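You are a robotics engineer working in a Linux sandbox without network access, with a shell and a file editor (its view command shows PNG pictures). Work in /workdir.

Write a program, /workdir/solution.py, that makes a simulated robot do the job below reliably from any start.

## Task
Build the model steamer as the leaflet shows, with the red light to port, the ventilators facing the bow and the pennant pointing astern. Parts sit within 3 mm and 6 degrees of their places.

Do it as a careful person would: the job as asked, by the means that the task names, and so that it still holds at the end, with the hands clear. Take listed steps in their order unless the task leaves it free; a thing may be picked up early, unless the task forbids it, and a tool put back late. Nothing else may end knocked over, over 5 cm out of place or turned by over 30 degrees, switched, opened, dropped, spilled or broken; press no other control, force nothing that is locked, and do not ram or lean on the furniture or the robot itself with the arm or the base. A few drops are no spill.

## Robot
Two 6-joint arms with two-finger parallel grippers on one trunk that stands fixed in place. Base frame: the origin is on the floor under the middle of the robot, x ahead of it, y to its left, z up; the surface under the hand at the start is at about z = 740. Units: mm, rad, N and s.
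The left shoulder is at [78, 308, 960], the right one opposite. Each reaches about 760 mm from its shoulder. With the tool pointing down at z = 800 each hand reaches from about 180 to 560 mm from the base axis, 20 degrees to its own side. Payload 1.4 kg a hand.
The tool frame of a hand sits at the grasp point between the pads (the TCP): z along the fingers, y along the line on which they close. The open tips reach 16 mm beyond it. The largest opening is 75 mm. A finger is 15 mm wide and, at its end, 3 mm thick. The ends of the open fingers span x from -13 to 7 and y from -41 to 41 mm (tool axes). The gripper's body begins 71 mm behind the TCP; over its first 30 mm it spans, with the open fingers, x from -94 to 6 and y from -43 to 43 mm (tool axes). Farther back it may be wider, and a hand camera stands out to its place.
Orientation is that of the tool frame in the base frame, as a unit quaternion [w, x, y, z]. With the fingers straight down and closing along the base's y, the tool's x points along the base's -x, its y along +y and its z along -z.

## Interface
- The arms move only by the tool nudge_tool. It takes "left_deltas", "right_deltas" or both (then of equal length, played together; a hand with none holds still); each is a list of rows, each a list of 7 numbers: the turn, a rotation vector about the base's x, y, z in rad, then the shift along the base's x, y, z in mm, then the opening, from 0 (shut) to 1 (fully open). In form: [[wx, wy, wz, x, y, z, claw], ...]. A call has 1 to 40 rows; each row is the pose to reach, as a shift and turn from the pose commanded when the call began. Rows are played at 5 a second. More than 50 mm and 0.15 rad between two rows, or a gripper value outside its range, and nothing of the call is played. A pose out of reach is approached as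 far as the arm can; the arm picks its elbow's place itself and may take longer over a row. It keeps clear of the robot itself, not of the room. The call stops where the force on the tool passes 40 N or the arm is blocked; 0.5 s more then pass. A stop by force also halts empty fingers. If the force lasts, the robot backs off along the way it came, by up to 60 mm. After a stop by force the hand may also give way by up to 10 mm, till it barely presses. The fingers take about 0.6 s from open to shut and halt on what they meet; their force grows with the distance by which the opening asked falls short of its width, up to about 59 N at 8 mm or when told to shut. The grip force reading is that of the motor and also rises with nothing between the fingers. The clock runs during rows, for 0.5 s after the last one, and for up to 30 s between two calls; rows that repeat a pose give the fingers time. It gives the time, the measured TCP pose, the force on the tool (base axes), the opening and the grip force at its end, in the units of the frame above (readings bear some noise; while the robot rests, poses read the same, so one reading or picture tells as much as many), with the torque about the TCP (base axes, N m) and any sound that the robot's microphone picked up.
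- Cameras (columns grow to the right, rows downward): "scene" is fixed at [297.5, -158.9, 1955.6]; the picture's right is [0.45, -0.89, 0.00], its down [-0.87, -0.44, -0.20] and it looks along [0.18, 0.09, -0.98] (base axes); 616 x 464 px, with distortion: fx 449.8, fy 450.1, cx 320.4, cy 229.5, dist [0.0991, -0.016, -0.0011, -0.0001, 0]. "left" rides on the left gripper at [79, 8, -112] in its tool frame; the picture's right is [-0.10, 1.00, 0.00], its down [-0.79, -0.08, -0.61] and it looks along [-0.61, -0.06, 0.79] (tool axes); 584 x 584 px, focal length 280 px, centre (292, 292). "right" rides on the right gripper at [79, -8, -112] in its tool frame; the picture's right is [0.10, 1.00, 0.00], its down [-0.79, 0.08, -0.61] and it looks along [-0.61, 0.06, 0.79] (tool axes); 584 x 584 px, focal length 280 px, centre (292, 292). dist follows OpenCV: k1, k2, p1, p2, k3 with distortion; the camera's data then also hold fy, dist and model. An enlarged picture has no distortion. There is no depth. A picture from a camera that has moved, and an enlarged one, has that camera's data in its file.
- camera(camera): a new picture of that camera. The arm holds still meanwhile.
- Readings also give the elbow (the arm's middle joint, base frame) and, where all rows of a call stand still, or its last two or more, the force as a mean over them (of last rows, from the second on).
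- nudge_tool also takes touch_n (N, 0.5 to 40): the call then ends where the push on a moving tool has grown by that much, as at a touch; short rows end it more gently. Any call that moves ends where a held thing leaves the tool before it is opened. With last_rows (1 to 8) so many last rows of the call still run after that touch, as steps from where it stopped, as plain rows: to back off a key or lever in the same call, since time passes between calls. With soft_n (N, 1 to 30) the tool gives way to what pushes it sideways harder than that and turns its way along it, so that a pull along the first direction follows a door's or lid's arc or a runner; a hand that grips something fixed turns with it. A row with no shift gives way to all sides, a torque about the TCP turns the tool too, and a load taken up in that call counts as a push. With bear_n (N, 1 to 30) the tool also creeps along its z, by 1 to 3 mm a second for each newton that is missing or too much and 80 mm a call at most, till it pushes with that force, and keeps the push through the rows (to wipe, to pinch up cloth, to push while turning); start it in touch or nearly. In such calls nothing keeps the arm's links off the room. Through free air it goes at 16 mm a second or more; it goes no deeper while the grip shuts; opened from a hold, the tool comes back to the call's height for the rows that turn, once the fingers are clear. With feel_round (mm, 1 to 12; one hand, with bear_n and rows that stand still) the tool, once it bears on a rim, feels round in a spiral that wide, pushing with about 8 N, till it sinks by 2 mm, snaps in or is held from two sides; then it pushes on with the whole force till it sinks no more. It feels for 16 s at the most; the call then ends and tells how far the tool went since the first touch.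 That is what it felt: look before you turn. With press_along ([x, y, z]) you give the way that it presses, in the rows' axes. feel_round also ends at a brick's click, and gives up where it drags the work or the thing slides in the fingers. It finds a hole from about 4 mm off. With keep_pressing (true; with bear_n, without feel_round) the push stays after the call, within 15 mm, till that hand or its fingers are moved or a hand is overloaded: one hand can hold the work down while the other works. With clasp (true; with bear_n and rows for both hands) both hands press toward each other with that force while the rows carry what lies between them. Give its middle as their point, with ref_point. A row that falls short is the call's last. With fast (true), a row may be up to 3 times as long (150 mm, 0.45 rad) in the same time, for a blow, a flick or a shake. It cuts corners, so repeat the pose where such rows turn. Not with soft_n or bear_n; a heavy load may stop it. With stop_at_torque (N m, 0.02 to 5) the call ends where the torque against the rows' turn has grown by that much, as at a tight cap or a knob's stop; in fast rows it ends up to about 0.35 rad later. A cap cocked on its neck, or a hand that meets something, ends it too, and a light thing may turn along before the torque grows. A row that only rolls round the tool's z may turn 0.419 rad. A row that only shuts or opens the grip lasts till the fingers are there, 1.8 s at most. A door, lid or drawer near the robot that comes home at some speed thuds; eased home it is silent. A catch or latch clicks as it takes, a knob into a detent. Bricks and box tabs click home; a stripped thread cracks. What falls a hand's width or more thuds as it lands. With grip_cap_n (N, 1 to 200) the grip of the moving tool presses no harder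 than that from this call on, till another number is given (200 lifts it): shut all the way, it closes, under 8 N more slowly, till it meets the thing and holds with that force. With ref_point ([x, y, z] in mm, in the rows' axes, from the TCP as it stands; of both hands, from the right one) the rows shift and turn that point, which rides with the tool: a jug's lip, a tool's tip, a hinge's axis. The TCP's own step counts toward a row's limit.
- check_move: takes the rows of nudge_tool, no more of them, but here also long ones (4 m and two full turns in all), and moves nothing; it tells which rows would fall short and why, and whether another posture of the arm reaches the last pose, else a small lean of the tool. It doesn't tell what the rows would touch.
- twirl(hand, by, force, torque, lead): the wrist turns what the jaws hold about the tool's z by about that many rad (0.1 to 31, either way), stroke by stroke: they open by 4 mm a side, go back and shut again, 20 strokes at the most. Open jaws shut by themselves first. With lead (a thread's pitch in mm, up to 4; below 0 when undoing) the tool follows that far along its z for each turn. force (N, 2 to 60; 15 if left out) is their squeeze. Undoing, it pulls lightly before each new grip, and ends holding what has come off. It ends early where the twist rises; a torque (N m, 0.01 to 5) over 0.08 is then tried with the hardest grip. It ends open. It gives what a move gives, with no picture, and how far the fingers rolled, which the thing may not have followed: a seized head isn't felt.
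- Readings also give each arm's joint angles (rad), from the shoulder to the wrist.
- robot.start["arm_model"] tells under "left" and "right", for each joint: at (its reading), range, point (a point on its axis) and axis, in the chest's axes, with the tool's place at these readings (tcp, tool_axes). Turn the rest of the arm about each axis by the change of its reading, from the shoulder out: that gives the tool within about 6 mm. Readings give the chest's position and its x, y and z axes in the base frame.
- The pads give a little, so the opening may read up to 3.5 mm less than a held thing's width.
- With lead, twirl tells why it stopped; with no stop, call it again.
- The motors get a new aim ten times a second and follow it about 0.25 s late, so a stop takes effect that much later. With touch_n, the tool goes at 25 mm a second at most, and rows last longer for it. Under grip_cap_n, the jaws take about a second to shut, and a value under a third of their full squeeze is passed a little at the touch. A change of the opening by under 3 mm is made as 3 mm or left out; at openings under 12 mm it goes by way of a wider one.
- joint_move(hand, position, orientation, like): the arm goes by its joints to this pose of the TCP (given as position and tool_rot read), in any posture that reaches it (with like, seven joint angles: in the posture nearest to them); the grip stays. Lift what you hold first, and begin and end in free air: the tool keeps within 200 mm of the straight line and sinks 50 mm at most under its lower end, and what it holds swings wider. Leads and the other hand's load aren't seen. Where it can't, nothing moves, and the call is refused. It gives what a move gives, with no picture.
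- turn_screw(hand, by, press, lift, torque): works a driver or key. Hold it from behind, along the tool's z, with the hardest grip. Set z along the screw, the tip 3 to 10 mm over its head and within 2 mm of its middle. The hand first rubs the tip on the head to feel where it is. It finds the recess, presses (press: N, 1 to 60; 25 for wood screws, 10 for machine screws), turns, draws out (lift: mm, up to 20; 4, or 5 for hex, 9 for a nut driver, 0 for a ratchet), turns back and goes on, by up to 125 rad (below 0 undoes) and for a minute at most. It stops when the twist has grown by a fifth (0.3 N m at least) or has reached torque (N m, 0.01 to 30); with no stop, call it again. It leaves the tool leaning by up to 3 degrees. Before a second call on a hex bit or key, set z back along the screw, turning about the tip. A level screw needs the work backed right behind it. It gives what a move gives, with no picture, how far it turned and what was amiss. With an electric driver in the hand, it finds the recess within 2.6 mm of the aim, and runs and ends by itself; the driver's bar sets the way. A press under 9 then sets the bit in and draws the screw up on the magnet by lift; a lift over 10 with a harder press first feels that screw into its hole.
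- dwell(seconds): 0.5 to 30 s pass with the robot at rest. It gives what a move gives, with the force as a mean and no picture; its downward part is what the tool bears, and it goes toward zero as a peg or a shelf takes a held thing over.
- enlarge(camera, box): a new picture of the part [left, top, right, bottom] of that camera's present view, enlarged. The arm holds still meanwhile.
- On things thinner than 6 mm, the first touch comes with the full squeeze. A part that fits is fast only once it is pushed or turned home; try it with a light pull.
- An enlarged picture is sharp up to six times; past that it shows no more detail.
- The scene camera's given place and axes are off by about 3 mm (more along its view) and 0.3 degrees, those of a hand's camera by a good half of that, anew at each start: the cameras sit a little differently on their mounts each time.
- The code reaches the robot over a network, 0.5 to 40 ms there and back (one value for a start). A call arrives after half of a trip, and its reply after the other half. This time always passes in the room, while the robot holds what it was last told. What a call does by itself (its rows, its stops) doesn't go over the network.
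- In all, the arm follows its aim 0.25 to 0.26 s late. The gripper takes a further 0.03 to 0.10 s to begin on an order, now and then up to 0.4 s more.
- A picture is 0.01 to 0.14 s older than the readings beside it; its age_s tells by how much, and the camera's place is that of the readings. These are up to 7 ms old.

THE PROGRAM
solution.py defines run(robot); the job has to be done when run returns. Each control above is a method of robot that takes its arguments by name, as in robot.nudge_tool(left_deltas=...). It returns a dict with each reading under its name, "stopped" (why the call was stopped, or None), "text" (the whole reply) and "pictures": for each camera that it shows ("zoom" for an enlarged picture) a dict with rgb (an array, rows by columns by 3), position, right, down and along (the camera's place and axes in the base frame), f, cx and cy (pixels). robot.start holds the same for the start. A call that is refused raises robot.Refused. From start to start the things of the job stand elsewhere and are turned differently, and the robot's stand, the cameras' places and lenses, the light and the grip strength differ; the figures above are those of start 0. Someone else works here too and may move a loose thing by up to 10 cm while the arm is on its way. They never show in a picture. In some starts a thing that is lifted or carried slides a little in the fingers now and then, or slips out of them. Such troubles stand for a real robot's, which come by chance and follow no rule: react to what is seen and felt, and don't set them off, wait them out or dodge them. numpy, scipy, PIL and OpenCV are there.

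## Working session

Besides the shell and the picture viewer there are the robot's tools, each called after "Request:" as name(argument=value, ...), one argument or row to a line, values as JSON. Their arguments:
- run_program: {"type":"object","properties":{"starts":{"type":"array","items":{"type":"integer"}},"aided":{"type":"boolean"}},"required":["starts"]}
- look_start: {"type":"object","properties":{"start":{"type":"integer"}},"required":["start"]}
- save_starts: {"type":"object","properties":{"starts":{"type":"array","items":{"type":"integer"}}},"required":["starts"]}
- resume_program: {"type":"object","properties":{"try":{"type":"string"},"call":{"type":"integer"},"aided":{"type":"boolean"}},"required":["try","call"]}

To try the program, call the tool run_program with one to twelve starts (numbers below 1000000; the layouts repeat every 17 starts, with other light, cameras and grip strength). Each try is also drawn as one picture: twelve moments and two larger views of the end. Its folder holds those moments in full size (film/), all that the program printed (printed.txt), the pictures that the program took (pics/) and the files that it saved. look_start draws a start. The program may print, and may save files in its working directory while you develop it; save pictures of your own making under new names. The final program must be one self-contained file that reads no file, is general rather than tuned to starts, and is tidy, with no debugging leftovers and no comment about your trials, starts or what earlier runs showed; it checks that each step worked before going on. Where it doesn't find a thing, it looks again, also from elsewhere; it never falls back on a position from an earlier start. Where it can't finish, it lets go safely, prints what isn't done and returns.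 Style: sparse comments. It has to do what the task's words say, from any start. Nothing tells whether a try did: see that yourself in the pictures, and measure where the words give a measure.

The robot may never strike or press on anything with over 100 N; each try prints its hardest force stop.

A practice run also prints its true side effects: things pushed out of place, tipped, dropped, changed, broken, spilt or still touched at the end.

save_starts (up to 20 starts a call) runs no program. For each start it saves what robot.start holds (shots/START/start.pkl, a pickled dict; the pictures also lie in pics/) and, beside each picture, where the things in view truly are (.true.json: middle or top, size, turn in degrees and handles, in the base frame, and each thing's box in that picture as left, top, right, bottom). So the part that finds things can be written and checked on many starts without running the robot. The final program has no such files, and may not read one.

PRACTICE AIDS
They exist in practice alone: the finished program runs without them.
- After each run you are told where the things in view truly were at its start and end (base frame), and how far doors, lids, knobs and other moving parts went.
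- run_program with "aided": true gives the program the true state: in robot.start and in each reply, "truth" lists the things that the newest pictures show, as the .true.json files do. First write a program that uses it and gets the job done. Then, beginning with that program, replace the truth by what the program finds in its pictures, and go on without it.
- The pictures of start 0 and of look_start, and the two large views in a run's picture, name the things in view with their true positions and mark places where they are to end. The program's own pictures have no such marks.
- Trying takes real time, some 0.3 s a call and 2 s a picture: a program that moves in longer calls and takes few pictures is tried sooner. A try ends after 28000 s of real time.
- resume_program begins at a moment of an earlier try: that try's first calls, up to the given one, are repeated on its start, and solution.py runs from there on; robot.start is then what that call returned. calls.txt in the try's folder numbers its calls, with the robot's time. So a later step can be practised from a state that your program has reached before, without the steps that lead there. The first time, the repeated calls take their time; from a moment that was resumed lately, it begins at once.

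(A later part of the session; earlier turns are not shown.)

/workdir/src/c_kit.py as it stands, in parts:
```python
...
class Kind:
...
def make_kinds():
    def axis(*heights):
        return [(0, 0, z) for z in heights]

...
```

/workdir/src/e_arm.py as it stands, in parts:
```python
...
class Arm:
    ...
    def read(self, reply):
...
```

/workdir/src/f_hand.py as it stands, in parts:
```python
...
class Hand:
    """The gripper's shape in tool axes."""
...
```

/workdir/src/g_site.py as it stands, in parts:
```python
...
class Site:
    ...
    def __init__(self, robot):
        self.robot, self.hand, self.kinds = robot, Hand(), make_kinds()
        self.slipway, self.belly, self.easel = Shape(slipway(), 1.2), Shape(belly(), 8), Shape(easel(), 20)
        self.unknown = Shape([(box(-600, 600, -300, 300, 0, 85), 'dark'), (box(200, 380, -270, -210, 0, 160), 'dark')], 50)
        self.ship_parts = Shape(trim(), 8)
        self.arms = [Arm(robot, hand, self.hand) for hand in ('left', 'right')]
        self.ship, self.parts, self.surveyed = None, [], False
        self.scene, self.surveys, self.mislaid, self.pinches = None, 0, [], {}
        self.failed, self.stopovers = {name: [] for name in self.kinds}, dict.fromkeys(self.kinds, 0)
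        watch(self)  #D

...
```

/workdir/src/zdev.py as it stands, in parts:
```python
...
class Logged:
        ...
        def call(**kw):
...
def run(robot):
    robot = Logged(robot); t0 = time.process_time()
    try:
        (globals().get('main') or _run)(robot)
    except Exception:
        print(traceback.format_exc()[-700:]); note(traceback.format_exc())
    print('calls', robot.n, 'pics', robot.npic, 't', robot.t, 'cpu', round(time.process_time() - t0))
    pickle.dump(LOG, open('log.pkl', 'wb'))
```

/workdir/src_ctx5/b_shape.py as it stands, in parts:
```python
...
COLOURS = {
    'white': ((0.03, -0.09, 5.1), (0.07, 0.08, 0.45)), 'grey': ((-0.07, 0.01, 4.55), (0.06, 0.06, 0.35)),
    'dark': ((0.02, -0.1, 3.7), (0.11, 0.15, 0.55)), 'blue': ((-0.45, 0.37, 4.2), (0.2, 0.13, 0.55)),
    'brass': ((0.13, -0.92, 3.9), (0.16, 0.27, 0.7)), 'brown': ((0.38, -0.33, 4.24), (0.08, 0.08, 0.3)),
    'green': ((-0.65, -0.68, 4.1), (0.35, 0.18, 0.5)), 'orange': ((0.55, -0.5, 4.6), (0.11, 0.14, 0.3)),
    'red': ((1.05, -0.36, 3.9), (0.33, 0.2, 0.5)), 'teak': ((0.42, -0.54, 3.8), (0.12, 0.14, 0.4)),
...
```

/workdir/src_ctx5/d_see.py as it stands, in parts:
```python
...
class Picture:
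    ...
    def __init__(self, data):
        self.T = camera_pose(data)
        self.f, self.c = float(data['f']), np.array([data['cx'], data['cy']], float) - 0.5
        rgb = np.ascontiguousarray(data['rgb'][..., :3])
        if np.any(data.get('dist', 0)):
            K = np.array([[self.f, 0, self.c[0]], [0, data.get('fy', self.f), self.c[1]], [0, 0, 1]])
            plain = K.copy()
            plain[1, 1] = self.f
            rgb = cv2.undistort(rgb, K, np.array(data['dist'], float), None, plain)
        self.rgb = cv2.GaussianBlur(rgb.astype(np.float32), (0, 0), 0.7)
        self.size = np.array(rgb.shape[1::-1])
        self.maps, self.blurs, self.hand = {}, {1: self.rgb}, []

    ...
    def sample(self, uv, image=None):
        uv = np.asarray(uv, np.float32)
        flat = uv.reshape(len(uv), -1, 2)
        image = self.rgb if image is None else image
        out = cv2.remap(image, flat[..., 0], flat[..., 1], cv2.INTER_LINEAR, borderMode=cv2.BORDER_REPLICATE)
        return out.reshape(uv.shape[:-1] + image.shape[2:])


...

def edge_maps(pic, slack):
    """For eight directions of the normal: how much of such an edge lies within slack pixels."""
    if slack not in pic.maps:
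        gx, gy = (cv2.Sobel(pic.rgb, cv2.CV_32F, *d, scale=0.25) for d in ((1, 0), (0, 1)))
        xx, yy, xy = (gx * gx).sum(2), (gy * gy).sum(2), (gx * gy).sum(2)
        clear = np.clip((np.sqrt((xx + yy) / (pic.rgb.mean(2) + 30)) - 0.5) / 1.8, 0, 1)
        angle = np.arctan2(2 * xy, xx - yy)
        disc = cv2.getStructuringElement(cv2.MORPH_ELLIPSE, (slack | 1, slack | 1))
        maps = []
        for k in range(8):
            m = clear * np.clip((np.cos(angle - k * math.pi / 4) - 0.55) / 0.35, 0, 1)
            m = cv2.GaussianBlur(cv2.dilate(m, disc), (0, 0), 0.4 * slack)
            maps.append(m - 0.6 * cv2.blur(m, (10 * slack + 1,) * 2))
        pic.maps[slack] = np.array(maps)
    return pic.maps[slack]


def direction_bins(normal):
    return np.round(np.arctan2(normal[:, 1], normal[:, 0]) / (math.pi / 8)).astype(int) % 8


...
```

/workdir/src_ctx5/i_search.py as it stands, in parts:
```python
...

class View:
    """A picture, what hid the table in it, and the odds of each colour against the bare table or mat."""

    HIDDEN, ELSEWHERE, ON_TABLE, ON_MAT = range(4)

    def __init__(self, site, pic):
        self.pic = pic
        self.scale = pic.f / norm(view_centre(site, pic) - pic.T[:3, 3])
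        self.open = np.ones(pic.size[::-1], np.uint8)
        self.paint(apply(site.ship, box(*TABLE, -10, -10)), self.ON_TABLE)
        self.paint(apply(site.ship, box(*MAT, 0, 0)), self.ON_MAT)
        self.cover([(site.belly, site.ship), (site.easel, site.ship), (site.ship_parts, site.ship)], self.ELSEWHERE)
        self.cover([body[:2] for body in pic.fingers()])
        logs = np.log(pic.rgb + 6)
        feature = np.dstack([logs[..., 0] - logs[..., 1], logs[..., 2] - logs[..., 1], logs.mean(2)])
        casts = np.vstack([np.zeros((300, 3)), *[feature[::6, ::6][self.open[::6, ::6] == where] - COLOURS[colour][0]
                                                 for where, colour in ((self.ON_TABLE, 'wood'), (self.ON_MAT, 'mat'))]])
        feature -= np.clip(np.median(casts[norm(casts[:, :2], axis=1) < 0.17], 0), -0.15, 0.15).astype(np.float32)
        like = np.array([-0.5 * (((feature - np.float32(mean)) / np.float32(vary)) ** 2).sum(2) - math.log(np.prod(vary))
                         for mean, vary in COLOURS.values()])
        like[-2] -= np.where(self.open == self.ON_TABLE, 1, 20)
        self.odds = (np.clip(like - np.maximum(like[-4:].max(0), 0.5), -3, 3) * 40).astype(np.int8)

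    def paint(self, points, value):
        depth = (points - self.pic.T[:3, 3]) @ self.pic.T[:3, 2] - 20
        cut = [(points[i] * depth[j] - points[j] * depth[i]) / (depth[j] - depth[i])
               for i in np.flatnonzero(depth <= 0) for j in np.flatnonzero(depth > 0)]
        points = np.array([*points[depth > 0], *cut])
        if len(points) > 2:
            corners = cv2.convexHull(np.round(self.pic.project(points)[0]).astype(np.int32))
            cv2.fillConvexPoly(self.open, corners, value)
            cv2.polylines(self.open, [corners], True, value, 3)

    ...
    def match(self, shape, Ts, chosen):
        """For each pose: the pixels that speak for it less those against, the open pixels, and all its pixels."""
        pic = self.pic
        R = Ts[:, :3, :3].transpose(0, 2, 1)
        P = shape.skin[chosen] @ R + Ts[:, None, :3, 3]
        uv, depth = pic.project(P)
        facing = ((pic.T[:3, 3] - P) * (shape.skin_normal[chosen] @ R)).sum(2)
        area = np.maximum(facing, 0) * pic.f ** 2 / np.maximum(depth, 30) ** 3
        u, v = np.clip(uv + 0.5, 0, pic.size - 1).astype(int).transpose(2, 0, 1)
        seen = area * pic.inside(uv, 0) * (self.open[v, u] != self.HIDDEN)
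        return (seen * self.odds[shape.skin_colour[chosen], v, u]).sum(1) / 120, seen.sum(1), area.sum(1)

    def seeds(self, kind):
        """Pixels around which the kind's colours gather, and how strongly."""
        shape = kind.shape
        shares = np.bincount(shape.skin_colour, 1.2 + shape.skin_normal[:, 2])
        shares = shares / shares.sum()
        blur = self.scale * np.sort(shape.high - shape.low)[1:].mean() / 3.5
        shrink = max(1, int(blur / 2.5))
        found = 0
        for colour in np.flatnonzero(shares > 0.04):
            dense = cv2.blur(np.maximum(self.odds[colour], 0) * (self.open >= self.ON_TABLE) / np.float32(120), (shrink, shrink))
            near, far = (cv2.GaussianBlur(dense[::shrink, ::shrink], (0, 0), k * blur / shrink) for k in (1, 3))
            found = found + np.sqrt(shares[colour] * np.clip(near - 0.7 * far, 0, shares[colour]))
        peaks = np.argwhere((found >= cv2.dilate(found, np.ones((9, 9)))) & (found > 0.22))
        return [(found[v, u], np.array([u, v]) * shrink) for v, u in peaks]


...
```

```bash
cd /workdir && cat dev.py t31.py build.py; ls runs; ls runs/016* | head -40; du -sh runs views; df -h /workdir | tail -1
```

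```text
import sys,json,pickle,glob,os,time
import numpy as np
from types import SimpleNamespace as NS
np.set_printoptions(suppress=True,precision=2,linewidth=190)
for f in sorted(glob.glob('src/[a-y]_*.py')): exec(compile(open(f).read(),f,'exec'))
from mont import mont
note=print
def mark(*a,**k): pass
def watch(s): pass
def truth(*a,**k): pass
def survey_truth(s): pass
def loaddata(f):
    d=json.load(open(f.replace('.png','.json')));d['rgb']=cv2.imread(f)[...,::-1];return d
def loadpic(f):
    p=Picture(loaddata(f));p.file=f;return p
def draw(pic,bodies,blockers=(),flip=True,scale=1,label=None):
    im=(255*(np.clip(pic.rgb[...,::-1],0,255)/255.)**.75).astype('u1').copy()
    if scale!=1: im=cv2.resize(im,None,fx=scale,fy=scale,interpolation=cv2.INTER_CUBIC)
    bs=[(b[0],b[1],0.0) for b in bodies]
    for k,(s,T,_) in enumerate(bs):
        _,P,uv,n,d=outline(pic,s,T,[*bs[:k],*bs[k+1:],*blockers],spacing=4/scale,most=2500)
        for u in uv: cv2.circle(im,tuple(np.round(((u+.5)*scale-.5)*16).astype(int)),12,(255,0,255),-1,cv2.LINE_AA,4)
    if flip: im=im[::-1,::-1].copy()
    if label: cv2.putText(im,label,(5,22),0,.7,(0,255,255),2)
    return im
def loadlog(d):
    log=pickle.load(open(d+'/log.pkl','rb'))
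    fs=sorted([p for p in glob.glob(d+'/pics/*.png') if not os.path.basename(p).startswith('000_')],key=lambda p:int(os.path.basename(p).split('_')[0]))
    es=[e for e in log if e['pics']]
    if len(fs)!=len(es): print('picture count differs',len(fs),len(es))
    for e,f in zip(es,fs): e['file']=f
    return log
def survey_dir(s): return f'runs/{"010" if s<9 else "011"}_start{s}'
def start_of(s): return pickle.load(open(f'shots/{s}/start.pkl','rb'))
NAMES={'long saloon':'saloon','brass binnacle':'binnacle','red side light':'red light','green side light':'green light','cowl ventilator':'ventilator','lookout barrel':'lamp'}
def true_part(site,t):
    name=NAMES.get(t['name'],t['name'])
    if name not in site.kinds: return None
    k=site.kinds[name];R=rz(t['yaw']*DEG)
    p=Part(name,k,pose(np.array(t['centre'])-R@k.shape.centre,R));p.tilt=t['tilt'];p.centre=np.array(t['centre']);return p
def load_views(site,s):
    V=pickle.load(open(f'views/{s}.pkl','rb'));site.ship=V['ship'];fix=V['ship']@inv(V['true'])
    truth=[p for p in (true_part(site,t) for t in pickle.load(open('truth.pkl','rb'))[s]) if p]
    for p in truth: p.T=fix@p.T;p.centre=apply(fix,p.centre)
    for v in V['views']:
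        v['pics']=[loadpic(f) for f in v['files']]
        for p in v['pics']: p.T=v['T']
        v['hands']=[]
        if v['hand']:
            for p in v['pics']: p.hand=site.hand.bodies(inv(p.T)@v['tool'],v['width'],1.2)
    return V['views'],truth

import hashlib
_fg=find_grasps
def find_grasps(kind,hand):
    key=hashlib.md5((open('src/f_hand.py').read().split('class Grasps')[1]+repr((kind.shape.points.sum(),kind.pinch_at.tolist(),list(kind.pinch_turns),list(kind.leans),kind.widest,hand.body.points.sum()))).encode()).hexdigest()
    f=f'/tmp/g_{key}.pkl'
    if os.path.exists(f): return pickle.load(open(f,'rb'))
    g=_fg(kind,hand);pickle.dump(g,open(f,'wb'));return g

def restore(site,snap):
    site.ship,site.scene,site.surveyed=snap['ship'],snap['scene'],snap['surveyed'];site.parts=[];site.mislaid=[]
    for n,T,step in snap['parts']:
        p=Part(n,site.kinds[n],T.copy());p.step=step;site.parts.append(p)
    for a,d in zip(site.arms,snap['arms']):
        for k,v in d.items(): setattr(a,k,v.copy() if hasattr(v,'copy') else v)
        a.held=None if d['held'] is None else site.parts[d['held']]
def moment(site,log,n):
    """state and pictures of the look that holds call n"""
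    es=[e for e in log if e['call']!='mark'];i=next(k for k,e in enumerate(es) if e['n']==n)
    while not es[i]['pics']: i-=1
    while es[i]['call']=='enlarge' and es[i-1]['pics']: i-=1
    restore(site,es[i]['snap']);arm=site.arms[es[i]['kw']['camera']=='right'];fs=[es[i]['file']];i+=1
    while i<len(es) and es[i]['call']=='enlarge': fs.append(es[i]['file']);i+=1
    return arm,[arm.mount_picture(loadpic(f)) for f in fs]
from dev import *
site=Site(NS(start=start_of(0)))
for n,k in site.kinds.items(): print(n,len(k.rests),len(k.rim),end='; ')
print()
for s in map(int,sys.argv[1:]):
    V,truth=load_views(site,s);site.parts=[];t=time.time()
    views=[View(site,p) for v in V if v['hand'] for p in v['pics']]
    t1=time.time()-t
    left=discover(site,views,[l[0] for l in LEAFLET])
    print('START',s,'missing',left,'%.0f+%.0fs'%(t1,time.time()-t-t1))
    for p in site.parts:
        f=p.find;c=[q for q in truth if q.name==p.name];msg=''
        if c:
            q=min(c,key=lambda q:norm(q.centre-p.middle()));d=p.middle()-q.centre;dy=0 if p.kind.round else wrap((yaw_of(p.T)-yaw_of(q.T))*len(p.kind.same))/len(p.kind.same)/DEG
            dt=tilt_of(p.T)/DEG-q.tilt
            msg=f'{d} yaw {dy:.0f} tilt {tilt_of(p.T)/DEG:.0f}/{q.tilt}'+(' <<<<' if norm(d)>4 or abs(dy)>8 or abs(dt)>8 else '')
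        else: msg=f'{p.middle()} tilt {tilt_of(p.T)/DEG:.0f}'
        if len(sys.argv)<4 or '<<' in msg or f.colour<.3 or f.support<.5: print(f'  {p.name:12s} col {f.colour:.2f} sup {f.support:.2f} sc {f.score:6.0f} ',msg)
    mont([draw(v['pics'][0],[(p.shape,p.T) for p in site.parts],[*v['hands'],(site.belly,site.ship,0)]) for v in V if v['hand'] and v['k']%4<3],3,'v/a.png')
import sys,glob
tail=sys.argv[1] if len(sys.argv)>1 else None
s=''.join(open(f).read() for f in sorted(glob.glob('src/[a-y]_*.py')))
if tail=='final': s=''.join(l for l in s.splitlines(True) if not l.rstrip().endswith('#D'))
else: s+='\n'+open('src/zdev.py').read()+'\n'+(open(tail).read() if tail else '')
compile(s,'solution.py','exec')
open('solution.py','w').write(s)
print(len(s.splitlines()),'lines')
002_start0
003_start0
004_start0
005_start0
005_start3
005_start8
006_start0
006_start3
006_start8
007_start0
007_start4
007_start8
008_start0
008_start8
009_start0
010_start0
010_start1
010_start2
010_start3
010_start4
010_start5
010_start6
010_start7
010_start8
011_start10
011_start11
011_start12
011_start13
011_start14
011_start15
011_start16
011_start9
012_start16
012_start3
013_start0
014_start0
015_start0
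015_start1
015_start2
016_start0
016_start1
016_start10
016_start12
016_start14
016_start16
016_start2
016_start4
016_start5
016_start7
016_start8
016_start9
runs/016_start0:
calls.txt
film
film.png
notes.txt
pics
printed.txt
solution.py

runs/016_start1:
calls.txt
film
film.png
notes.txt
pics
printed.txt
solution.py

runs/016_start10:
notes.txt
pics
printed.txt
solution.py

runs/016_start12:
notes.txt
pics
printed.txt
solution.py

runs/016_start14:
notes.txt
pics
printed.txt
solution.py

runs/016_start16:
notes.txt
pics
printed.txt
1.4G	runs
1.1M	views
/dev/vda        252G  3.1G   79G   4% /
```

```bash
cd /workdir && cp -r src src_ctx6 && python3 - <<'E'
import re
p='src/d_see.py';s=open(p).read()
s=s.replace("self.rgb = cv2.GaussianBlur(rgb.astype(np.float32), (0, 0), 0.7)","self.rgb = cv2.GaussianBlur(rgb.astype(np.uint8), (0, 0), 0.7)")
s=s.replace("self.maps, self.blurs, self.hand = {}, {1: self.rgb}, []","self.blurs, self.hand = {1: self.rgb}, []")
s=s.replace("return out.reshape(uv.shape[:-1] + image.shape[2:])","return out.reshape(uv.shape[:-1] + image.shape[2:]).astype(np.float32)")
old=s[s.index("def edge_maps"):s.index("def direction_bins")]
new='''def edge_maps(pic, slack):
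    """For eight directions of the normal: how much of such an edge lies within slack pixels."""
    gx, gy = (cv2.Sobel(pic.rgb, cv2.CV_32F, *d, scale=0.25) for d in ((1, 0), (0, 1)))
    xx, yy, xy = (gx * gx).sum(2), (gy * gy).sum(2), (gx * gy).sum(2)
    clear = np.clip((np.sqrt((xx + yy) / (pic.rgb.mean(2, np.float32) + 30)) - 0.5) / 1.8, 0, 1)
    angle = np.arctan2(2 * xy, xx - yy)
    disc = cv2.getStructuringElement(cv2.MORPH_ELLIPSE, (slack | 1, slack | 1))
    maps = []
    for k in range(8):
        m = clear * np.clip((np.cos(angle - k * math.pi / 4) - 0.55) / 0.35, 0, 1)
        m = cv2.GaussianBlur(cv2.dilate(m, disc), (0, 0), 0.4 * slack)
        maps.append(m - 0.6 * cv2.blur(m, (10 * slack + 1,) * 2))
    return np.array(maps)


'''
s=s.replace(old,new);open(p,'w').write(s)
p='src/i_search.py';s=open(p).read()
s=s.replace('''class View:
    """A picture, what hid the table in it, and the odds of each colour against the bare table or mat."""
''','''SHADES = [np.arange(-1.4, 1.9, 0.03), np.arange(-1.7, 0.9, 0.03), np.arange(2.3, 5.62, 0.08)]


def colour_odds():
    """For each colour, its odds against the bare table or mat at every shade: first off the table, then on it."""
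    like = np.array([-0.5 * sum(((axis - m) / v).astype(np.float32) ** 2 for axis, m, v in zip(np.ix_(*SHADES), mean, vary)).ravel()
                     - math.log(np.prod(vary)) for mean, vary in COLOURS.values()])
    bare = np.maximum(like[[-4, -3, -1]].max(0), 0.5)
    return np.hstack([(np.clip(like - np.maximum(bare, like[-2] - glare), -3, 3) * 40).astype(np.int8) for glare in (20, 1)])


class View:
    """A picture, what hid the table in it, and the shade of each pixel."""
''')
s=s.replace("        self.pic = pic\n        self.scale","        self.pic, self.odds = pic, site.odds\n        self.scale")
s=s.replace("logs = np.log(pic.rgb + 6)","logs = np.log(pic.rgb + np.float32(6))")
a=s.index("        like = np.array([-0.5 * (((feature");b=s.index("    def paint")
s=s[:a]+'''        bins = [np.round((feature[..., k] - axis[0]) / (axis[1] - axis[0])).astype(int) for k, axis in enumerate(SHADES)]
        self.shade = np.ravel_multi_index([self.open == self.ON_TABLE, *bins], (2, *map(len, SHADES)), 'clip').astype(np.int32)

'''+s[b:]
s=s.replace("self.odds[shape.skin_colour[chosen], v, u]","self.odds[shape.skin_colour[chosen], self.shade[v, u]]")
s=s.replace("np.maximum(self.odds[colour], 0)","np.maximum(self.odds[colour][self.shade], 0)")
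open(p,'w').write(s)
p='src/g_site.py';s=open(p).read()
s=s.replace("self.robot, self.hand, self.kinds = robot, Hand(), make_kinds()","self.robot, self.hand, self.kinds, self.odds = robot, Hand(), make_kinds(), colour_odds()")
open(p,'w').write(s)
p='src/zdev.py';s=open(p).read()
s=s.replace("'cpu', round(time.process_time() - t0))","'cpu', round(time.process_time() - t0), 'MB', __import__('resource').getrusage(0).ru_maxrss // 1024)")
open(p,'w').write(s)
E
sed -i 's/^find_grasps=_fg//' t55.py; export OMP_NUM_THREADS=1 OPENBLAS_NUM_THREADS=1; (python3 t55.py 0 > o1.txt 2>&1 &) ; python3 t55.py 8; cat o1.txt
```

```text
import 79 peak 79 cpu 0
site 163 peak 191 cpu 3
pics 166 peak 191 cpu 3
views 22 213 peak 213 cpu 4
discover 248 peak 249 cpu 40
del 248 peak 249 cpu 40
plan 248 peak 249 cpu 40
import 80 peak 79 cpu 0
site 162 peak 191 cpu 3
pics 166 peak 191 cpu 3
views 22 214 peak 214 cpu 4
discover 246 peak 247 cpu 39
del 186 peak 247 cpu 39
plan 186 peak 247 cpu 40
```

```bash
cd /workdir && export OMP_NUM_THREADS=1 OPENBLAS_NUM_THREADS=1; (python3 t31.py 0 1 2 3 4 5 6 7 8 > o1.txt 2>&1 &) ; python3 t31.py 9 10 11 12 13 14 15 16 > o2.txt 2>&1; sleep 45; tail -q -n +2 o1.txt o2.txt | cut -c1-150; cat dry2.py; cat fake.py
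```

```text
START 9 missing [] 0+37s
  binnacle     col 0.30 sup 0.52 sc    467  [1.25 2.59 0.84] yaw 0 tilt 87/90
START 10 missing [] 1+41s
START 11 missing [] 0+41s
  ventilator   col 0.54 sup 0.58 sc   3156  [ 0.55 -0.65  0.09] yaw -9 tilt 2/0 <<<<
  red light    col 0.28 sup 0.77 sc    904  [-0.31 -0.34  0.34] yaw 0 tilt 2/0
  ventilator   col 0.30 sup 0.56 sc    873  [ 0.14 -0.72 -1.13] yaw 5 tilt 1/0
START 12 missing [] 0+36s
  saloon       col 0.82 sup 0.47 sc  52056  [ -1.48 -18.82   5.47] yaw 0 tilt 3/0 <<<<
  ventilator   col 0.24 sup 0.67 sc   2496  [ 0.33 -0.2  -0.09] yaw 0 tilt 1/0
  red light    col 0.26 sup 0.68 sc   1153  [ 1.82  0.94 -1.89] yaw 0 tilt 3/0
START 13 missing ['foremast'] 0+33s
  mainmast     col 0.56 sup 0.46 sc   2074  [ 340.96 -367.87  823.6 ] tilt 1
  ventilator   col 0.26 sup 0.69 sc   2987  [ 0.53 -0.25 -0.05] yaw 0 tilt 1/0
  red light    col 0.26 sup 0.82 sc   1059  [-0.03 -0.38 -0.01] yaw 0 tilt 1/0
START 14 missing [] 0+29s
  ventilator   col 0.27 sup 0.69 sc   2948  [ 0.06 -0.17  0.19] yaw 1 tilt 0/0
  funnel       col 0.21 sup 0.48 sc   2181  [20.09 -0.69  0.84] yaw 0 tilt 175/0 <<<<
  binnacle     col 0.48 sup 0.50 sc   1541  [ 0.52  0.36 -1.8 ] yaw 0 tilt 3/0
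  red light    col 0.28 sup 0.83 sc   1192  [ 0.07 -0.24  0.04] yaw 0 tilt 0/0
  green light  col 0.25 sup 0.81 sc   1004  [-0.19 -0.23  0.33] yaw 0 tilt 1/0
START 15 missing ['lamp'] 0+33s
  red light    col 0.29 sup 0.81 sc   1991  [-0.33 -0.39  0.78] yaw 0 tilt 1/0
START 16 missing ['mainmast'] 0+38s
  ventilator   col 0.19 sup 0.66 sc   1486  [ 0.56 -0.27 -0.04] yaw 5 tilt 0/0
  ventilator   col 0.26 sup 0.66 sc   1368  [-0.11 -0.01  0.34] yaw -1 tilt 3/0
  binnacle     col 0.29 sup 0.65 sc   1136  [-0.74  0.07  0.09] yaw 0 tilt 4/0
"kinematic dry run of the job with the vision stubbed out"
import sys
exec(open('t34.py').read().split("if __name__")[0].replace("from dev import *",open('dev.py').read()).replace("def describe(m)","def describe(site,m)"))
RNG=np.random.default_rng(0)
class Fake:
    class Refused(Exception): pass
    def __init__(s):
        s.start=start_of(0);s.a={h:Arm(s,h,None) for h in('left','right')};s.t=0;s.n=0;s.w=10
    def rd(s):
        r=dict(s.start);r['t']=s.t;s.n+=1;r['stopped']=None
        for h,a in s.a.items():
            j=a.q;sd=-a.side;T=a.foot@chain(j)[0]
            r[h+'_joint angles']=[sd*j[0],j[1],0,j[2],j[3],sd*j[4]+np.pi/2,sd*j[5]]
            r[h+'_position']=list(T[:3,3]);q=Rotation.from_matrix(T[:3,:3]).as_quat();r[h+'_tool_rot']=[q[3],*q[:3]];r[h+'_grip_width']=a.width
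        return r
    def nudge_tool(s,**kw):
        for h,A in s.a.items():
            if h+'_deltas' in kw:
                a=np.array([[0]*7]+kw[h+'_deltas']);assert len(a)<=41 and np.isfinite(a).all()
                assert np.linalg.norm(np.diff(a[:,3:6],axis=0),axis=1).max()<=50
                assert np.linalg.norm(np.diff(a[:,:3],axis=0),axis=1).max()<=.15
                T=chain(A.aim)[0];T[:3,3]+=a[-1,3:6];T[:3,:3]=Rotation.from_rotvec(a[-1,:3]).as_matrix()@T[:3,:3];A.aim=unchain(T);A.q=A.aim+RNG.normal(0,.1*DEG,6);A.width=a[-1,6]*75 or s.w
                s.t+=.3+.2*len(a)
        return s.rd()
    def joint_move(s,hand,position,orientation,like):
        w,x,y,z=orientation;A=s.a[hand];A.q=A.aim=unchain(inv(A.foot)@pose(position,Rotation.from_quat([x,y,z,w]).as_matrix()));return s.rd()
    def dwell(s,**kw): return s.rd()
    def camera(s,camera): return dict(stopped=None,pictures={camera:s.start['pictures'][camera]})
    def enlarge(s,camera,box): return dict(stopped=None,pictures={'zoom':s.start['pictures'][camera]})
robot=Fake();site=Site(robot);setup(int(sys.argv[1]))
def orient(*a): return True
def refit(*a): pass
def find_held(*a): return True
def aim_at(site,arm,station,goal): return goal
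def seated(site,arm,pics,part,step): part.step=step;return True
_pick=pick
def pick(site,move): robot.w=move.width;return _pick(site,move)
for step in range(int(sys.argv[2])): do_step(site,step)
print(robot.n,robot.t)
"""kinematic stand-in for the robot, no rendering"""
import pickle,json,sys,runpy,numpy as np
from types import SimpleNamespace as NS
from scipy.spatial.transform import Rotation as Rot
N=NS(**runpy.run_path('solution.py'))
class Fake:
    def __init__(s,st):
        s.start=pickle.load(open(f'shots/{st}/start.pkl','rb'))
        s.start['truth']=json.load(open(f'shots/{st}/pics/000_scene.true.json'))['things']
        s.a={h:N.Arm(s,h,None) for h in('left','right')};s.t=0
    def rd(s):
        r=dict(s.start);r['pictures']={};r['t']=s.t
        for h,a in s.a.items():
            j=a.q;sd=-a.side;T=a.foot@N.chain(j)[0]
            r[h+'_joint angles']=[sd*j[0],j[1],0,j[2],j[3],sd*j[4]+np.pi/2,sd*j[5]]
            r[h+'_position']=list(T[:3,3]);q=Rot.from_matrix(T[:3,:3]).as_quat();r[h+'_tool_rot']=[q[3],*q[:3]];r[h+'_grip_width']=a.width
        return r
    def nudge_tool(s,**kw):
        for h,A in s.a.items():
            if h+'_deltas' in kw:
                a=np.array([[0]*7]+kw[h+'_deltas']);assert len(a)<=41
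                assert np.linalg.norm(np.diff(a[:,3:6],axis=0),axis=1).max()<=(150 if kw.get('fast') else 50)
                assert np.linalg.norm(np.diff(a[:,:3],axis=0),axis=1).max()<=(.45 if kw.get('fast') else .15)
                T=N.chain(A.q)[0];T[:3,3]+=a[-1,3:6];T[:3,:3]=Rot.from_rotvec(a[-1,:3]).as_matrix()@T[:3,:3];A.q=N.unchain(T);A.width=a[-1,6]*75
                s.t+=.3+.2*len(a)
        return s.rd()
    def joint_move(s,hand,position,orientation,like):
        w,x,y,z=orientation;A=s.a[hand];A.q=N.unchain(N.inv(A.foot)@N.pose(position,Rot.from_quat([x,y,z,w]).as_matrix()));return s.rd()
    def check_move(s,**kw): return dict(stopped=None,text='')
    def camera(s,camera): return dict(stopped=None,pictures={camera:s.start['pictures'][camera]})
    def enlarge(s,camera,box):
        w,h=(616,464) if camera=='scene' else (584,584)
        assert 0<=box[0]<box[2]<=w and 0<=box[1]<box[3]<=h,box
        return dict(stopped=None,pictures={'zoom':s.start['pictures'][camera]})
for st in sys.argv[1:]: N.run(Fake(int(st)))
```

```bash
cd /workdir && export OMP_NUM_THREADS=1 OPENBLAS_NUM_THREADS=1; sleep 20; tail -n +2 o1.txt | grep -E "START|<<<" | cut -c1-150; sed "s#'src/\[a-y\]#'src_ctx6/[a-y]#" dev.py > devold.py; sed 's/from dev import/from devold import/' t31.py > t31old.py; (python3 t31old.py 12 13 14 > o1.txt 2>&1 &) ; python3 t31old.py 11 15 16 > o2.txt 2>&1; sleep 10;  tail -q -n +2 o1.txt o2.txt | cut -c1-150
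```

```text
START 0 missing ['mainmast', 'lamp'] 0+33s
START 1 missing [] 1+38s
START 2 missing [] 0+44s
START 3 missing [] 0+36s
START 4 missing ['ventilator', 'lamp'] 0+36s
START 5 missing [] 0+33s
  flagstaff    col 0.53 sup 0.89 sc   2402  [-0.13 -0.32 -0.98] yaw 180 tilt 1/1 <<<<
START 6 missing ['mainmast'] 0+32s
  foremast     col 0.49 sup 0.66 sc   1686  [-0.54  4.49  1.09] yaw 0 tilt 4/0 <<<<
START 7 missing ['red light', 'foremast'] 0+40s
  binnacle     col 0.47 sup 0.53 sc   1096  [-0.46  0.52  0.  ] yaw 0 tilt 8/0 <<<<
START 8 missing ['red light'] 0+42s
START 12 missing [] 4+34s
  saloon       col 0.82 sup 0.47 sc  52294  [ -1.54 -19.17   5.74] yaw 0 tilt 3/0 <<<<
  ventilator   col 0.25 sup 0.67 sc   2537  [ 0.34 -0.2  -0.11] yaw 0 tilt 1/0
  red light    col 0.26 sup 0.74 sc   1321  [ 0.14  0.18 -0.91] yaw 0 tilt 2/0
START 13 missing ['foremast'] 4+33s
  ventilator   col 0.26 sup 0.70 sc   2994  [ 0.5  -0.23  0.  ] yaw -0 tilt 1/0
  red light    col 0.27 sup 0.82 sc   1075  [ 0.02 -0.36 -0.07] yaw 0 tilt 1/0
START 14 missing [] 4+32s
  ventilator   col 0.27 sup 0.68 sc   2896  [ 0.01 -0.19  0.33] yaw 1 tilt 0/0
  funnel       col 0.22 sup 0.49 sc   2245  [19.65 -0.67  1.34] yaw 0 tilt 175/0 <<<<
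  binnacle     col 0.48 sup 0.49 sc   1509  [ 0.41  0.35 -1.68] yaw 0 tilt 3/0
  red light    col 0.29 sup 0.83 sc   1200  [ 0.06 -0.25  0.04] yaw 0 tilt 1/0
  green light  col 0.21 sup 0.85 sc    985  [-0.32 -0.15  0.49] yaw 0 tilt 1/0
START 11 missing [] 4+36s
  red light    col 0.29 sup 0.76 sc    903  [-0.1  -0.34  0.13] yaw 0 tilt 2/0
  ventilator   col 0.30 sup 0.56 sc    872  [ 0.15 -0.71 -1.14] yaw 5 tilt 1/0
START 15 missing ['lamp'] 4+35s
  red light    col 0.28 sup 0.81 sc   1971  [-0.34 -0.4   0.79] yaw 0 tilt 1/0
START 16 missing ['mainmast'] 4+35s
  ventilator   col 0.18 sup 0.67 sc   1481  [ 0.58 -0.3   0.02] yaw 6 tilt 0/0
  ventilator   col 0.26 sup 0.67 sc   1378  [-0.09 -0.02  0.33] yaw -1 tilt 3/0
  binnacle     col 0.30 sup 0.63 sc   1108  [-0.76  0.1   0.14] yaw 0 tilt 4/0
```

```bash
cd /workdir && export OMP_NUM_THREADS=1 OPENBLAS_NUM_THREADS=1
python3 build.py && timeout 300 python3 dry2.py 0 3 | tail -8 | cut -c1-160; (while true; do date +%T; free -m | sed -n 2p; ps aux --sort=-rss | head -4 | tail -3 | cut -c1-130; sleep 120; done > /tmp/mon.txt 2>&1 &)
```

```text
2267 lines
  in drop 0.0 h -0.5 seen [ 0.1  0.1 -0.3 -0.7 -2.3 -0.5]
STEP 2 n 36 pick l w30 t18>18 ln0 e64/81 fr20/20 c6 ->[-105. -120.    0.]t0
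STEP 2 n 42 hold l w31 t18>18 ln0 e81/81 fr20/20 c0 ->[-105. -120.    0.]t0
STEP 2 n 47 pick r w30 t36>36 ln0 e96/73 fr12/20 c1
STEP 2 n 55 hold r w31 t36>36 ln0 e73/73 fr20/20 c1
  peck 0 n2 F2.5 s0.0 lead 10 land [-0.1  0.5] rot [ 0.5  0.1 -0.4] h 17 -> [-0.8 -0.6  1.3]
  in drop 5 h 1.3 seen [-0.2  1.5 -0.5 -0.8 -0.6  1.3]
62 170.60000000000005
```

Request:
run_program(
  starts=[0,2,5,9,12,16],
  aided=true,
)

```text
start 0: the program ran to its end; ended at 1745 s after 944 calls; force stops 0; side effects: st flag is still touched; picture: runs/017_start0/film.png
truly, at the start (base frame, mm): long saloon middle [384.0, 247.0, 764.0], turned 47.0 degrees; boat deck middle [440.0, -360.0, 768.0], turned -90.0 degrees; wheelhouse middle [539.0, 388.0, 759.0], turned 3.0 degrees; stern cabin middle [466.0, 117.0, 761.0], turned 74.0 degrees; funnel middle [626.0, 358.0, 774.0], turned -105.0 degrees; brass binnacle middle [561.0, 220.0, 760.0], turned 176.0 degrees; capstan middle [641.0, 214.0, 759.0], turned 83.0 degrees; red side light middle [640.0, -380.0, 759.0], turned -72.0 degrees; cowl ventilator middle [534.0, -374.0, 772.0], turned -53.0 degrees; lifeboat middle [396.0, 19.0, 761.0], turned -101.0 degrees; hatch cover middle [353.0, 111.0, 758.0], turned 10.0 degrees; green side light middle [545.0, -484.0, 749.0], turned 107.0 degrees; cowl ventilator middle [531.0, -442.0, 772.0], turned 147.0 degrees; lifeboat middle [408.0, -158.0, 761.0], turned -180.0 degrees; hatch cover middle [368.0, -57.0, 758.0], turned -83.0 degrees; foremast middle [340.0, -310.0, 826.0], turned -90.0 degrees
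truly, at the end (base frame, mm): long saloon middle [528.0, 279.0, 764.0], turned 0.0 degrees; boat deck middle [580.0, -558.0, 758.0], turned -180.0 degrees; wheelhouse middle [539.0, 388.0, 759.0], turned 3.0 degrees; stern cabin middle [580.0, 97.0, 846.0], turned 89.0 degrees; funnel middle [626.0, 358.0, 774.0], turned -105.0 degrees; brass binnacle middle [561.0, 220.0, 760.0], turned 176.0 degrees; capstan middle [580.0, -259.0, 844.0], turned 88.0 degrees; red side light middle [640.0, -380.0, 759.0], turned -72.0 degrees; cowl ventilator middle [535.0, -375.0, 772.0], turned -53.0 degrees; lifeboat middle [396.0, 19.0, 761.0], turned -101.0 degrees; hatch cover middle [580.0, 37.0, 843.0], turned 90.0 degrees; green side light middle [545.0, -484.0, 749.0], turned 107.0 degrees; cowl ventilator middle [531.0, -442.0, 772.0], turned 147.0 degrees; lifeboat middle [408.0, -158.0, 761.0], turned -179.0 degrees; hatch cover middle [580.0, -188.0, 843.0], turned -90.0 degrees; foremast middle [426.0, -347.0, 756.0], turned -146.0 degrees
Not in place: saloon, boat deck, wheelhouse, funnel, lifeboat, lifeboat, ventilator, ventilator, red light, green light, binnacle, foremast, flagstaff, lamp
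calls 944 pics 371 t 1744.7 cpu 341 MB 410

start 2: the program ran to its end; ended at 1445 s after 774 calls; force stops 0; side effects: none; picture: runs/017_start2/film.png
truly, at the start (base frame, mm): long saloon middle [360.0, 255.0, 764.0], turned -90.0 degrees; boat deck middle [452.0, -382.0, 768.0], turned -83.0 degrees; wheelhouse middle [475.0, 325.0, 769.0], turned 153.0 degrees; stern cabin middle [449.0, -104.0, 761.0], turned 73.0 degrees; funnel middle [631.0, 337.0, 784.0], turned -50.0 degrees; capstan middle [551.0, 234.0, 759.0], turned 46.0 degrees; red side light middle [591.0, -283.0, 759.0], turned -145.0 degrees; cowl ventilator middle [537.0, -305.0, 772.0], turned 180.0 degrees; lifeboat middle [366.0, -102.0, 761.0], turned 63.0 degrees; hatch cover middle [441.0, -205.0, 758.0], turned 72.0 degrees; green side light middle [337.0, -483.0, 749.0], turned -36.0 degrees; cowl ventilator middle [581.0, -361.0, 772.0], turned 97.0 degrees; lifeboat middle [355.0, 0.0, 761.0], turned -90.0 degrees; hatch cover middle [380.0, 113.0, 758.0], turned -59.0 degrees; foremast middle [340.0, -260.0, 826.0], turned -90.0 degrees; mainmast middle [340.0, -310.0, 822.0], turned -90.0 degrees
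truly, at the end (base frame, mm): long saloon middle [580.0, -25.0, 849.0], turned 90.0 degrees; boat deck middle [580.0, -25.0, 881.0], turned -91.0 degrees; wheelhouse middle [579.0, -88.0, 887.0], turned 89.0 degrees; stern cabin middle [580.0, 148.0, 846.0], turned 90.0 degrees; funnel middle [580.0, -39.0, 917.0], turned -26.0 degrees; brass binnacle middle [579.0, -87.0, 908.0], turned 150.0 degrees; capstan middle [580.0, -208.0, 844.0], turned 97.0 degrees; red side light middle [620.0, -97.0, 877.0], turned -165.0 degrees; cowl ventilator middle [618.0, -48.0, 890.0], turned -89.0 degrees; lifeboat middle [618.0, 22.0, 879.0], turned 89.0 degrees; hatch cover middle [580.0, -138.0, 843.0], turned 90.0 degrees; green side light middle [538.0, -96.0, 877.0], turned -108.0 degrees; cowl ventilator middle [542.0, -47.0, 890.0], turned -93.0 degrees; lifeboat middle [542.0, 22.0, 879.0], turned -90.0 degrees; hatch cover middle [580.0, 88.0, 843.0], turned -90.0 degrees; foremast middle [340.0, -260.0, 826.0], turned -90.0 degrees
Not in place: foremast, flagstaff, lamp
calls 774 pics 325 t 1445.4 cpu 285 MB 397

start 5: the program ran to its end; ended at 915 s after 512 calls; force stops 0; side effects: st vent0 is still touched; picture: runs/017_start5/film.png
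truly, at the start (base frame, mm): long saloon middle [360.0, 305.0, 764.0], turned -90.0 degrees; boat deck middle [435.0, -289.0, 768.0], turned 74.0 degrees; wheelhouse middle [448.0, 443.0, 759.0], turned -63.0 degrees; stern cabin middle [486.0, 214.0, 761.0], turned -174.0 degrees; funnel middle [735.0, 339.0, 774.0], turned -31.0 degrees; brass binnacle middle [424.0, 240.0, 760.0], turned -28.0 degrees; capstan middle [637.0, 275.0, 759.0], turned 49.0 degrees; red side light middle [463.0, -149.0, 759.0], turned -122.0 degrees; cowl ventilator middle [547.0, -277.0, 772.0], turned -36.0 degrees; lifeboat middle [387.0, 131.0, 761.0], turned 135.0 degrees; hatch cover middle [427.0, -67.0, 758.0], turned 139.0 degrees; green side light middle [668.0, -407.0, 749.0], turned 66.0 degrees; cowl ventilator middle [604.0, -336.0, 772.0], turned -148.0 degrees; lifeboat middle [361.0, 0.0, 761.0], turned 173.0 degrees; hatch cover middle [614.0, -241.0, 758.0], turned -149.0 degrees; foremast middle [340.0, -210.0, 826.0], turned -90.0 degrees
truly, at the end (base frame, mm): long saloon middle [580.0, 25.0, 849.0], turned -90.0 degrees; boat deck middle [580.0, 26.0, 881.0], turned -89.0 degrees; wheelhouse middle [580.0, -37.0, 887.0], turned -89.0 degrees; funnel middle [580.0, 12.0, 917.0], turned -79.0 degrees; capstan middle [637.0, 275.0, 759.0], turned 49.0 degrees; red side light middle [463.0, -149.0, 759.0], turned -121.0 degrees; cowl ventilator middle [165.0, -573.0, 1024.0], turned 152.0 degrees; lifeboat middle [617.0, 73.0, 879.0], turned 91.0 degrees; hatch cover middle [427.0, -67.0, 758.0], turned 139.0 degrees; green side light middle [668.0, -407.0, 749.0], turned 66.0 degrees; cowl ventilator middle [618.0, 4.0, 890.0], turned -70.0 degrees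; lifeboat middle [553.0, 72.0, 877.0], turned -89.0 degrees; hatch cover middle [614.0, -241.0, 758.0], turned -149.0 degrees; foremast middle [340.0, -210.0, 826.0], turned -90.0 degrees; mainmast middle [340.0, -260.0, 822.0], turned -90.0 degrees; flagstaff middle [340.0, -328.0, 789.0], turned 90.0 degrees
Not in place: ventilator, ventilator, red light, green light, binnacle, capstan, hatch cover, hatch cover, stern cabin, foremast, mainmast, flagstaff, lamp
calls 512 pics 174 t 914.7 cpu 163 MB 281

start 9: the program ran to its end; ended at 1044 s after 585 calls; force stops 0; side effects: st boat0 is still touched; picture: runs/017_start9/film.png
truly, at the start (base frame, mm): long saloon middle [360.0, 305.0, 764.0], turned -90.0 degrees; boat deck middle [428.0, -348.0, 768.0], turned -96.0 degrees; wheelhouse middle [433.0, 379.0, 769.0], turned 32.0 degrees; stern cabin middle [436.0, 303.0, 761.0], turned -86.0 degrees; funnel middle [687.0, 334.0, 774.0], turned 135.0 degrees; brass binnacle middle [688.0, 303.0, 747.0], turned -47.0 degrees; capstan middle [431.0, 216.0, 759.0], turned 60.0 degrees; red side light middle [638.0, -241.0, 759.0], turned -27.0 degrees; cowl ventilator middle [582.0, -307.0, 772.0], turned -40.0 degrees; lifeboat middle [375.0, 178.0, 761.0], turned 85.0 degrees; hatch cover middle [432.0, -105.0, 758.0], turned -21.0 degrees; green side light middle [560.0, -422.0, 749.0], turned -173.0 degrees; cowl ventilator middle [564.0, -256.0, 772.0], turned 10.0 degrees; lifeboat middle [335.0, 81.0, 761.0], turned -164.0 degrees; hatch cover middle [451.0, -191.0, 758.0], turned 128.0 degrees; foremast middle [340.0, -210.0, 826.0], turned -90.0 degrees
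truly, at the end (base frame, mm): boat deck middle [580.0, 25.0, 881.0], turned -90.0 degrees; wheelhouse middle [580.0, -38.0, 887.0], turned 91.0 degrees; stern cabin middle [488.0, 245.0, 761.0], turned -90.0 degrees; funnel middle [581.0, 11.0, 917.0], turned 106.0 degrees; brass binnacle middle [691.0, 300.0, 747.0], turned -54.0 degrees; capstan middle [431.0, 216.0, 759.0], turned 60.0 degrees; red side light middle [638.0, -241.0, 759.0], turned -27.0 degrees; cowl ventilator middle [582.0, -307.0, 772.0], turned -40.0 degrees; lifeboat middle [171.0, 589.0, 1035.0], turned -116.0 degrees; hatch cover middle [432.0, -105.0, 758.0], turned -21.0 degrees; green side light middle [560.0, -422.0, 749.0], turned -173.0 degrees; cowl ventilator middle [565.0, -256.0, 772.0], turned 10.0 degrees; lifeboat middle [618.0, 72.0, 879.0], turned -91.0 degrees; hatch cover middle [451.0, -191.0, 758.0], turned 128.0 degrees; foremast middle [340.0, -210.0, 826.0], turned -90.0 degrees; mainmast middle [340.0, -260.0, 822.0], turned -90.0 degrees
Not in place: saloon, lifeboat, ventilator, ventilator, red light, green light, binnacle, capstan, hatch cover, hatch cover, stern cabin, foremast, mainmast, flagstaff, lamp
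calls 585 pics 256 t 1044.0 cpu 269 MB 325

start 12: the program ran to its end; ended at 1881 s after 1019 calls; force stops 0; side effects: none; picture: runs/017_start12/film.png
truly, at the start (base frame, mm): long saloon middle [410.0, 305.0, 764.0], turned -90.0 degrees; boat deck middle [490.0, -260.0, 768.0], turned -90.0 degrees; wheelhouse middle [553.0, 376.0, 769.0], turned 59.0 degrees; stern cabin middle [414.0, 186.0, 761.0], turned -66.0 degrees; funnel middle [601.0, 437.0, 753.0], turned 5.0 degrees; brass binnacle middle [558.0, 218.0, 760.0], turned 171.0 degrees; capstan middle [635.0, 287.0, 759.0], turned 45.0 degrees; red side light middle [415.0, -162.0, 759.0], turned -28.0 degrees; cowl ventilator middle [645.0, -292.0, 772.0], turned -51.0 degrees; lifeboat middle [442.0, 89.0, 761.0], turned -115.0 degrees; hatch cover middle [361.0, -93.0, 757.0], turned 165.0 degrees; green side light middle [520.0, -447.0, 749.0], turned 76.0 degrees; cowl ventilator middle [587.0, -315.0, 772.0], turned -180.0 degrees; lifeboat middle [502.0, -99.0, 761.0], turned 87.0 degrees; hatch cover middle [380.0, 111.0, 758.0], turned 89.0 degrees; foremast middle [390.0, -210.0, 826.0], turned -90.0 degrees
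truly, at the end (base frame, mm): long saloon middle [630.0, 25.0, 849.0], turned 90.0 degrees; boat deck middle [630.0, 25.0, 881.0], turned -91.0 degrees; wheelhouse middle [629.0, -38.0, 887.0], turned -92.0 degrees; stern cabin middle [630.0, 198.0, 846.0], turned -89.0 degrees; funnel middle [630.0, 11.0, 917.0], turned -90.0 degrees; brass binnacle middle [629.0, -38.0, 908.0], turned -34.0 degrees; capstan middle [630.0, -158.0, 844.0], turned 80.0 degrees; red side light middle [670.0, -47.0, 877.0], turned -75.0 degrees; cowl ventilator middle [592.0, 3.0, 890.0], turned -92.0 degrees; lifeboat middle [442.0, 89.0, 761.0], turned -115.0 degrees; hatch cover middle [630.0, 138.0, 843.0], turned -90.0 degrees; green side light middle [588.0, -47.0, 877.0], turned 137.0 degrees; cowl ventilator middle [668.0, 2.0, 890.0], turned -90.0 degrees; lifeboat middle [592.0, 72.0, 879.0], turned 90.0 degrees; hatch cover middle [630.0, -88.0, 843.0], turned 90.0 degrees; foremast middle [390.0, -210.0, 826.0], turned 169.0 degrees
Not in place: lifeboat, foremast, flagstaff, lamp
calls 1019 pics 373 t 1881.0 cpu 319 MB 383

start 16: the program ran to its end; ended at 1897 s after 1101 calls; force stops 0; side effects: st flag is still touched; picture: runs/017_start16/film.png
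truly, at the start (base frame, mm): long saloon middle [310.0, 155.0, 764.0], turned -90.0 degrees; boat deck middle [390.0, -410.0, 768.0], turned -90.0 degrees; wheelhouse middle [621.0, 186.0, 764.0], turned -38.0 degrees; stern cabin middle [379.0, 132.0, 761.0], turned 165.0 degrees; funnel middle [628.0, 311.0, 774.0], turned -1.0 degrees; brass binnacle middle [573.0, 124.0, 760.0], turned -162.0 degrees; capstan middle [475.0, 145.0, 759.0], turned -90.0 degrees; red side light middle [562.0, -376.0, 759.0], turned -48.0 degrees; cowl ventilator middle [487.0, -405.0, 772.0], turned 180.0 degrees; lifeboat middle [433.0, -186.0, 761.0], turned 91.0 degrees; hatch cover middle [287.0, -23.0, 758.0], turned 61.0 degrees; green side light middle [648.0, -445.0, 749.0], turned 110.0 degrees; cowl ventilator middle [475.0, -439.0, 772.0], turned 131.0 degrees; lifeboat middle [407.0, 73.0, 761.0], turned -163.0 degrees; hatch cover middle [330.0, -116.0, 758.0], turned -82.0 degrees; foremast middle [290.0, -360.0, 826.0], turned -90.0 degrees
truly, at the end (base frame, mm): long saloon middle [530.0, -125.0, 849.0], turned -90.0 degrees; boat deck middle [530.0, -125.0, 881.0], turned -90.0 degrees; wheelhouse middle [531.0, -188.0, 887.0], turned -90.0 degrees; stern cabin middle [530.0, 48.0, 846.0], turned -90.0 degrees; funnel middle [530.0, -140.0, 917.0], turned -170.0 degrees; brass binnacle middle [531.0, -188.0, 908.0], turned -156.0 degrees; capstan middle [530.0, -308.0, 844.0], turned 178.0 degrees; red side light middle [572.0, -197.0, 877.0], turned -87.0 degrees; cowl ventilator middle [568.0, -148.0, 890.0], turned -90.0 degrees; lifeboat middle [568.0, -78.0, 879.0], turned 90.0 degrees; hatch cover middle [531.0, -238.0, 843.0], turned -90.0 degrees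; green side light middle [490.0, -198.0, 877.0], turned 119.0 degrees; cowl ventilator middle [492.0, -148.0, 890.0], turned -89.0 degrees; lifeboat middle [492.0, -79.0, 879.0], turned -89.0 degrees; hatch cover middle [530.0, -12.0, 843.0], turned -90.0 degrees; foremast middle [530.0, -275.0, 889.0], turned 160.0 degrees
, 6)
    ~~~~~~~~^^^^^^^^^^^^^^^^^^^^^^^^^^^^^^^^^^^^^^^^^^^^^^^^^^^^^^^^^^^^^^^^^^^^^^^^^
  File "solution.py", line 879, in trim
    self.follow([self.q + dq], 8.0)
    ~~~~~~~~~~~^^^^^^^^^^^^^^^^^^^^
  File "solution.py", line 838, in follow
    self.play(self.rows([self.aim, *ahead, ahead[-1], via[-1]], 47.0), opening)
    ~~~~~~~~~^^^^^^^^^^^^^^^^^^^^^^^^^^^^^^^^^^^^^^^^^^^^^^^^^^^^^^^^^^^^^^^^^^
  File "solution.py", line 802, in play
    reply = self.robot.nudge_tool(**{self.hand + '_deltas': rows}, **options)
  File "solution.py", line 2233, in call
    if s.n > CAP: raise SystemError('too many calls')
                  ^^^^^^^^^^^^^^^^^^^^^^^^^^^^^^^^^^^
SystemError: too many calls

calls 1101 pics 402 t 1896.8 cpu 285 MB 327
```

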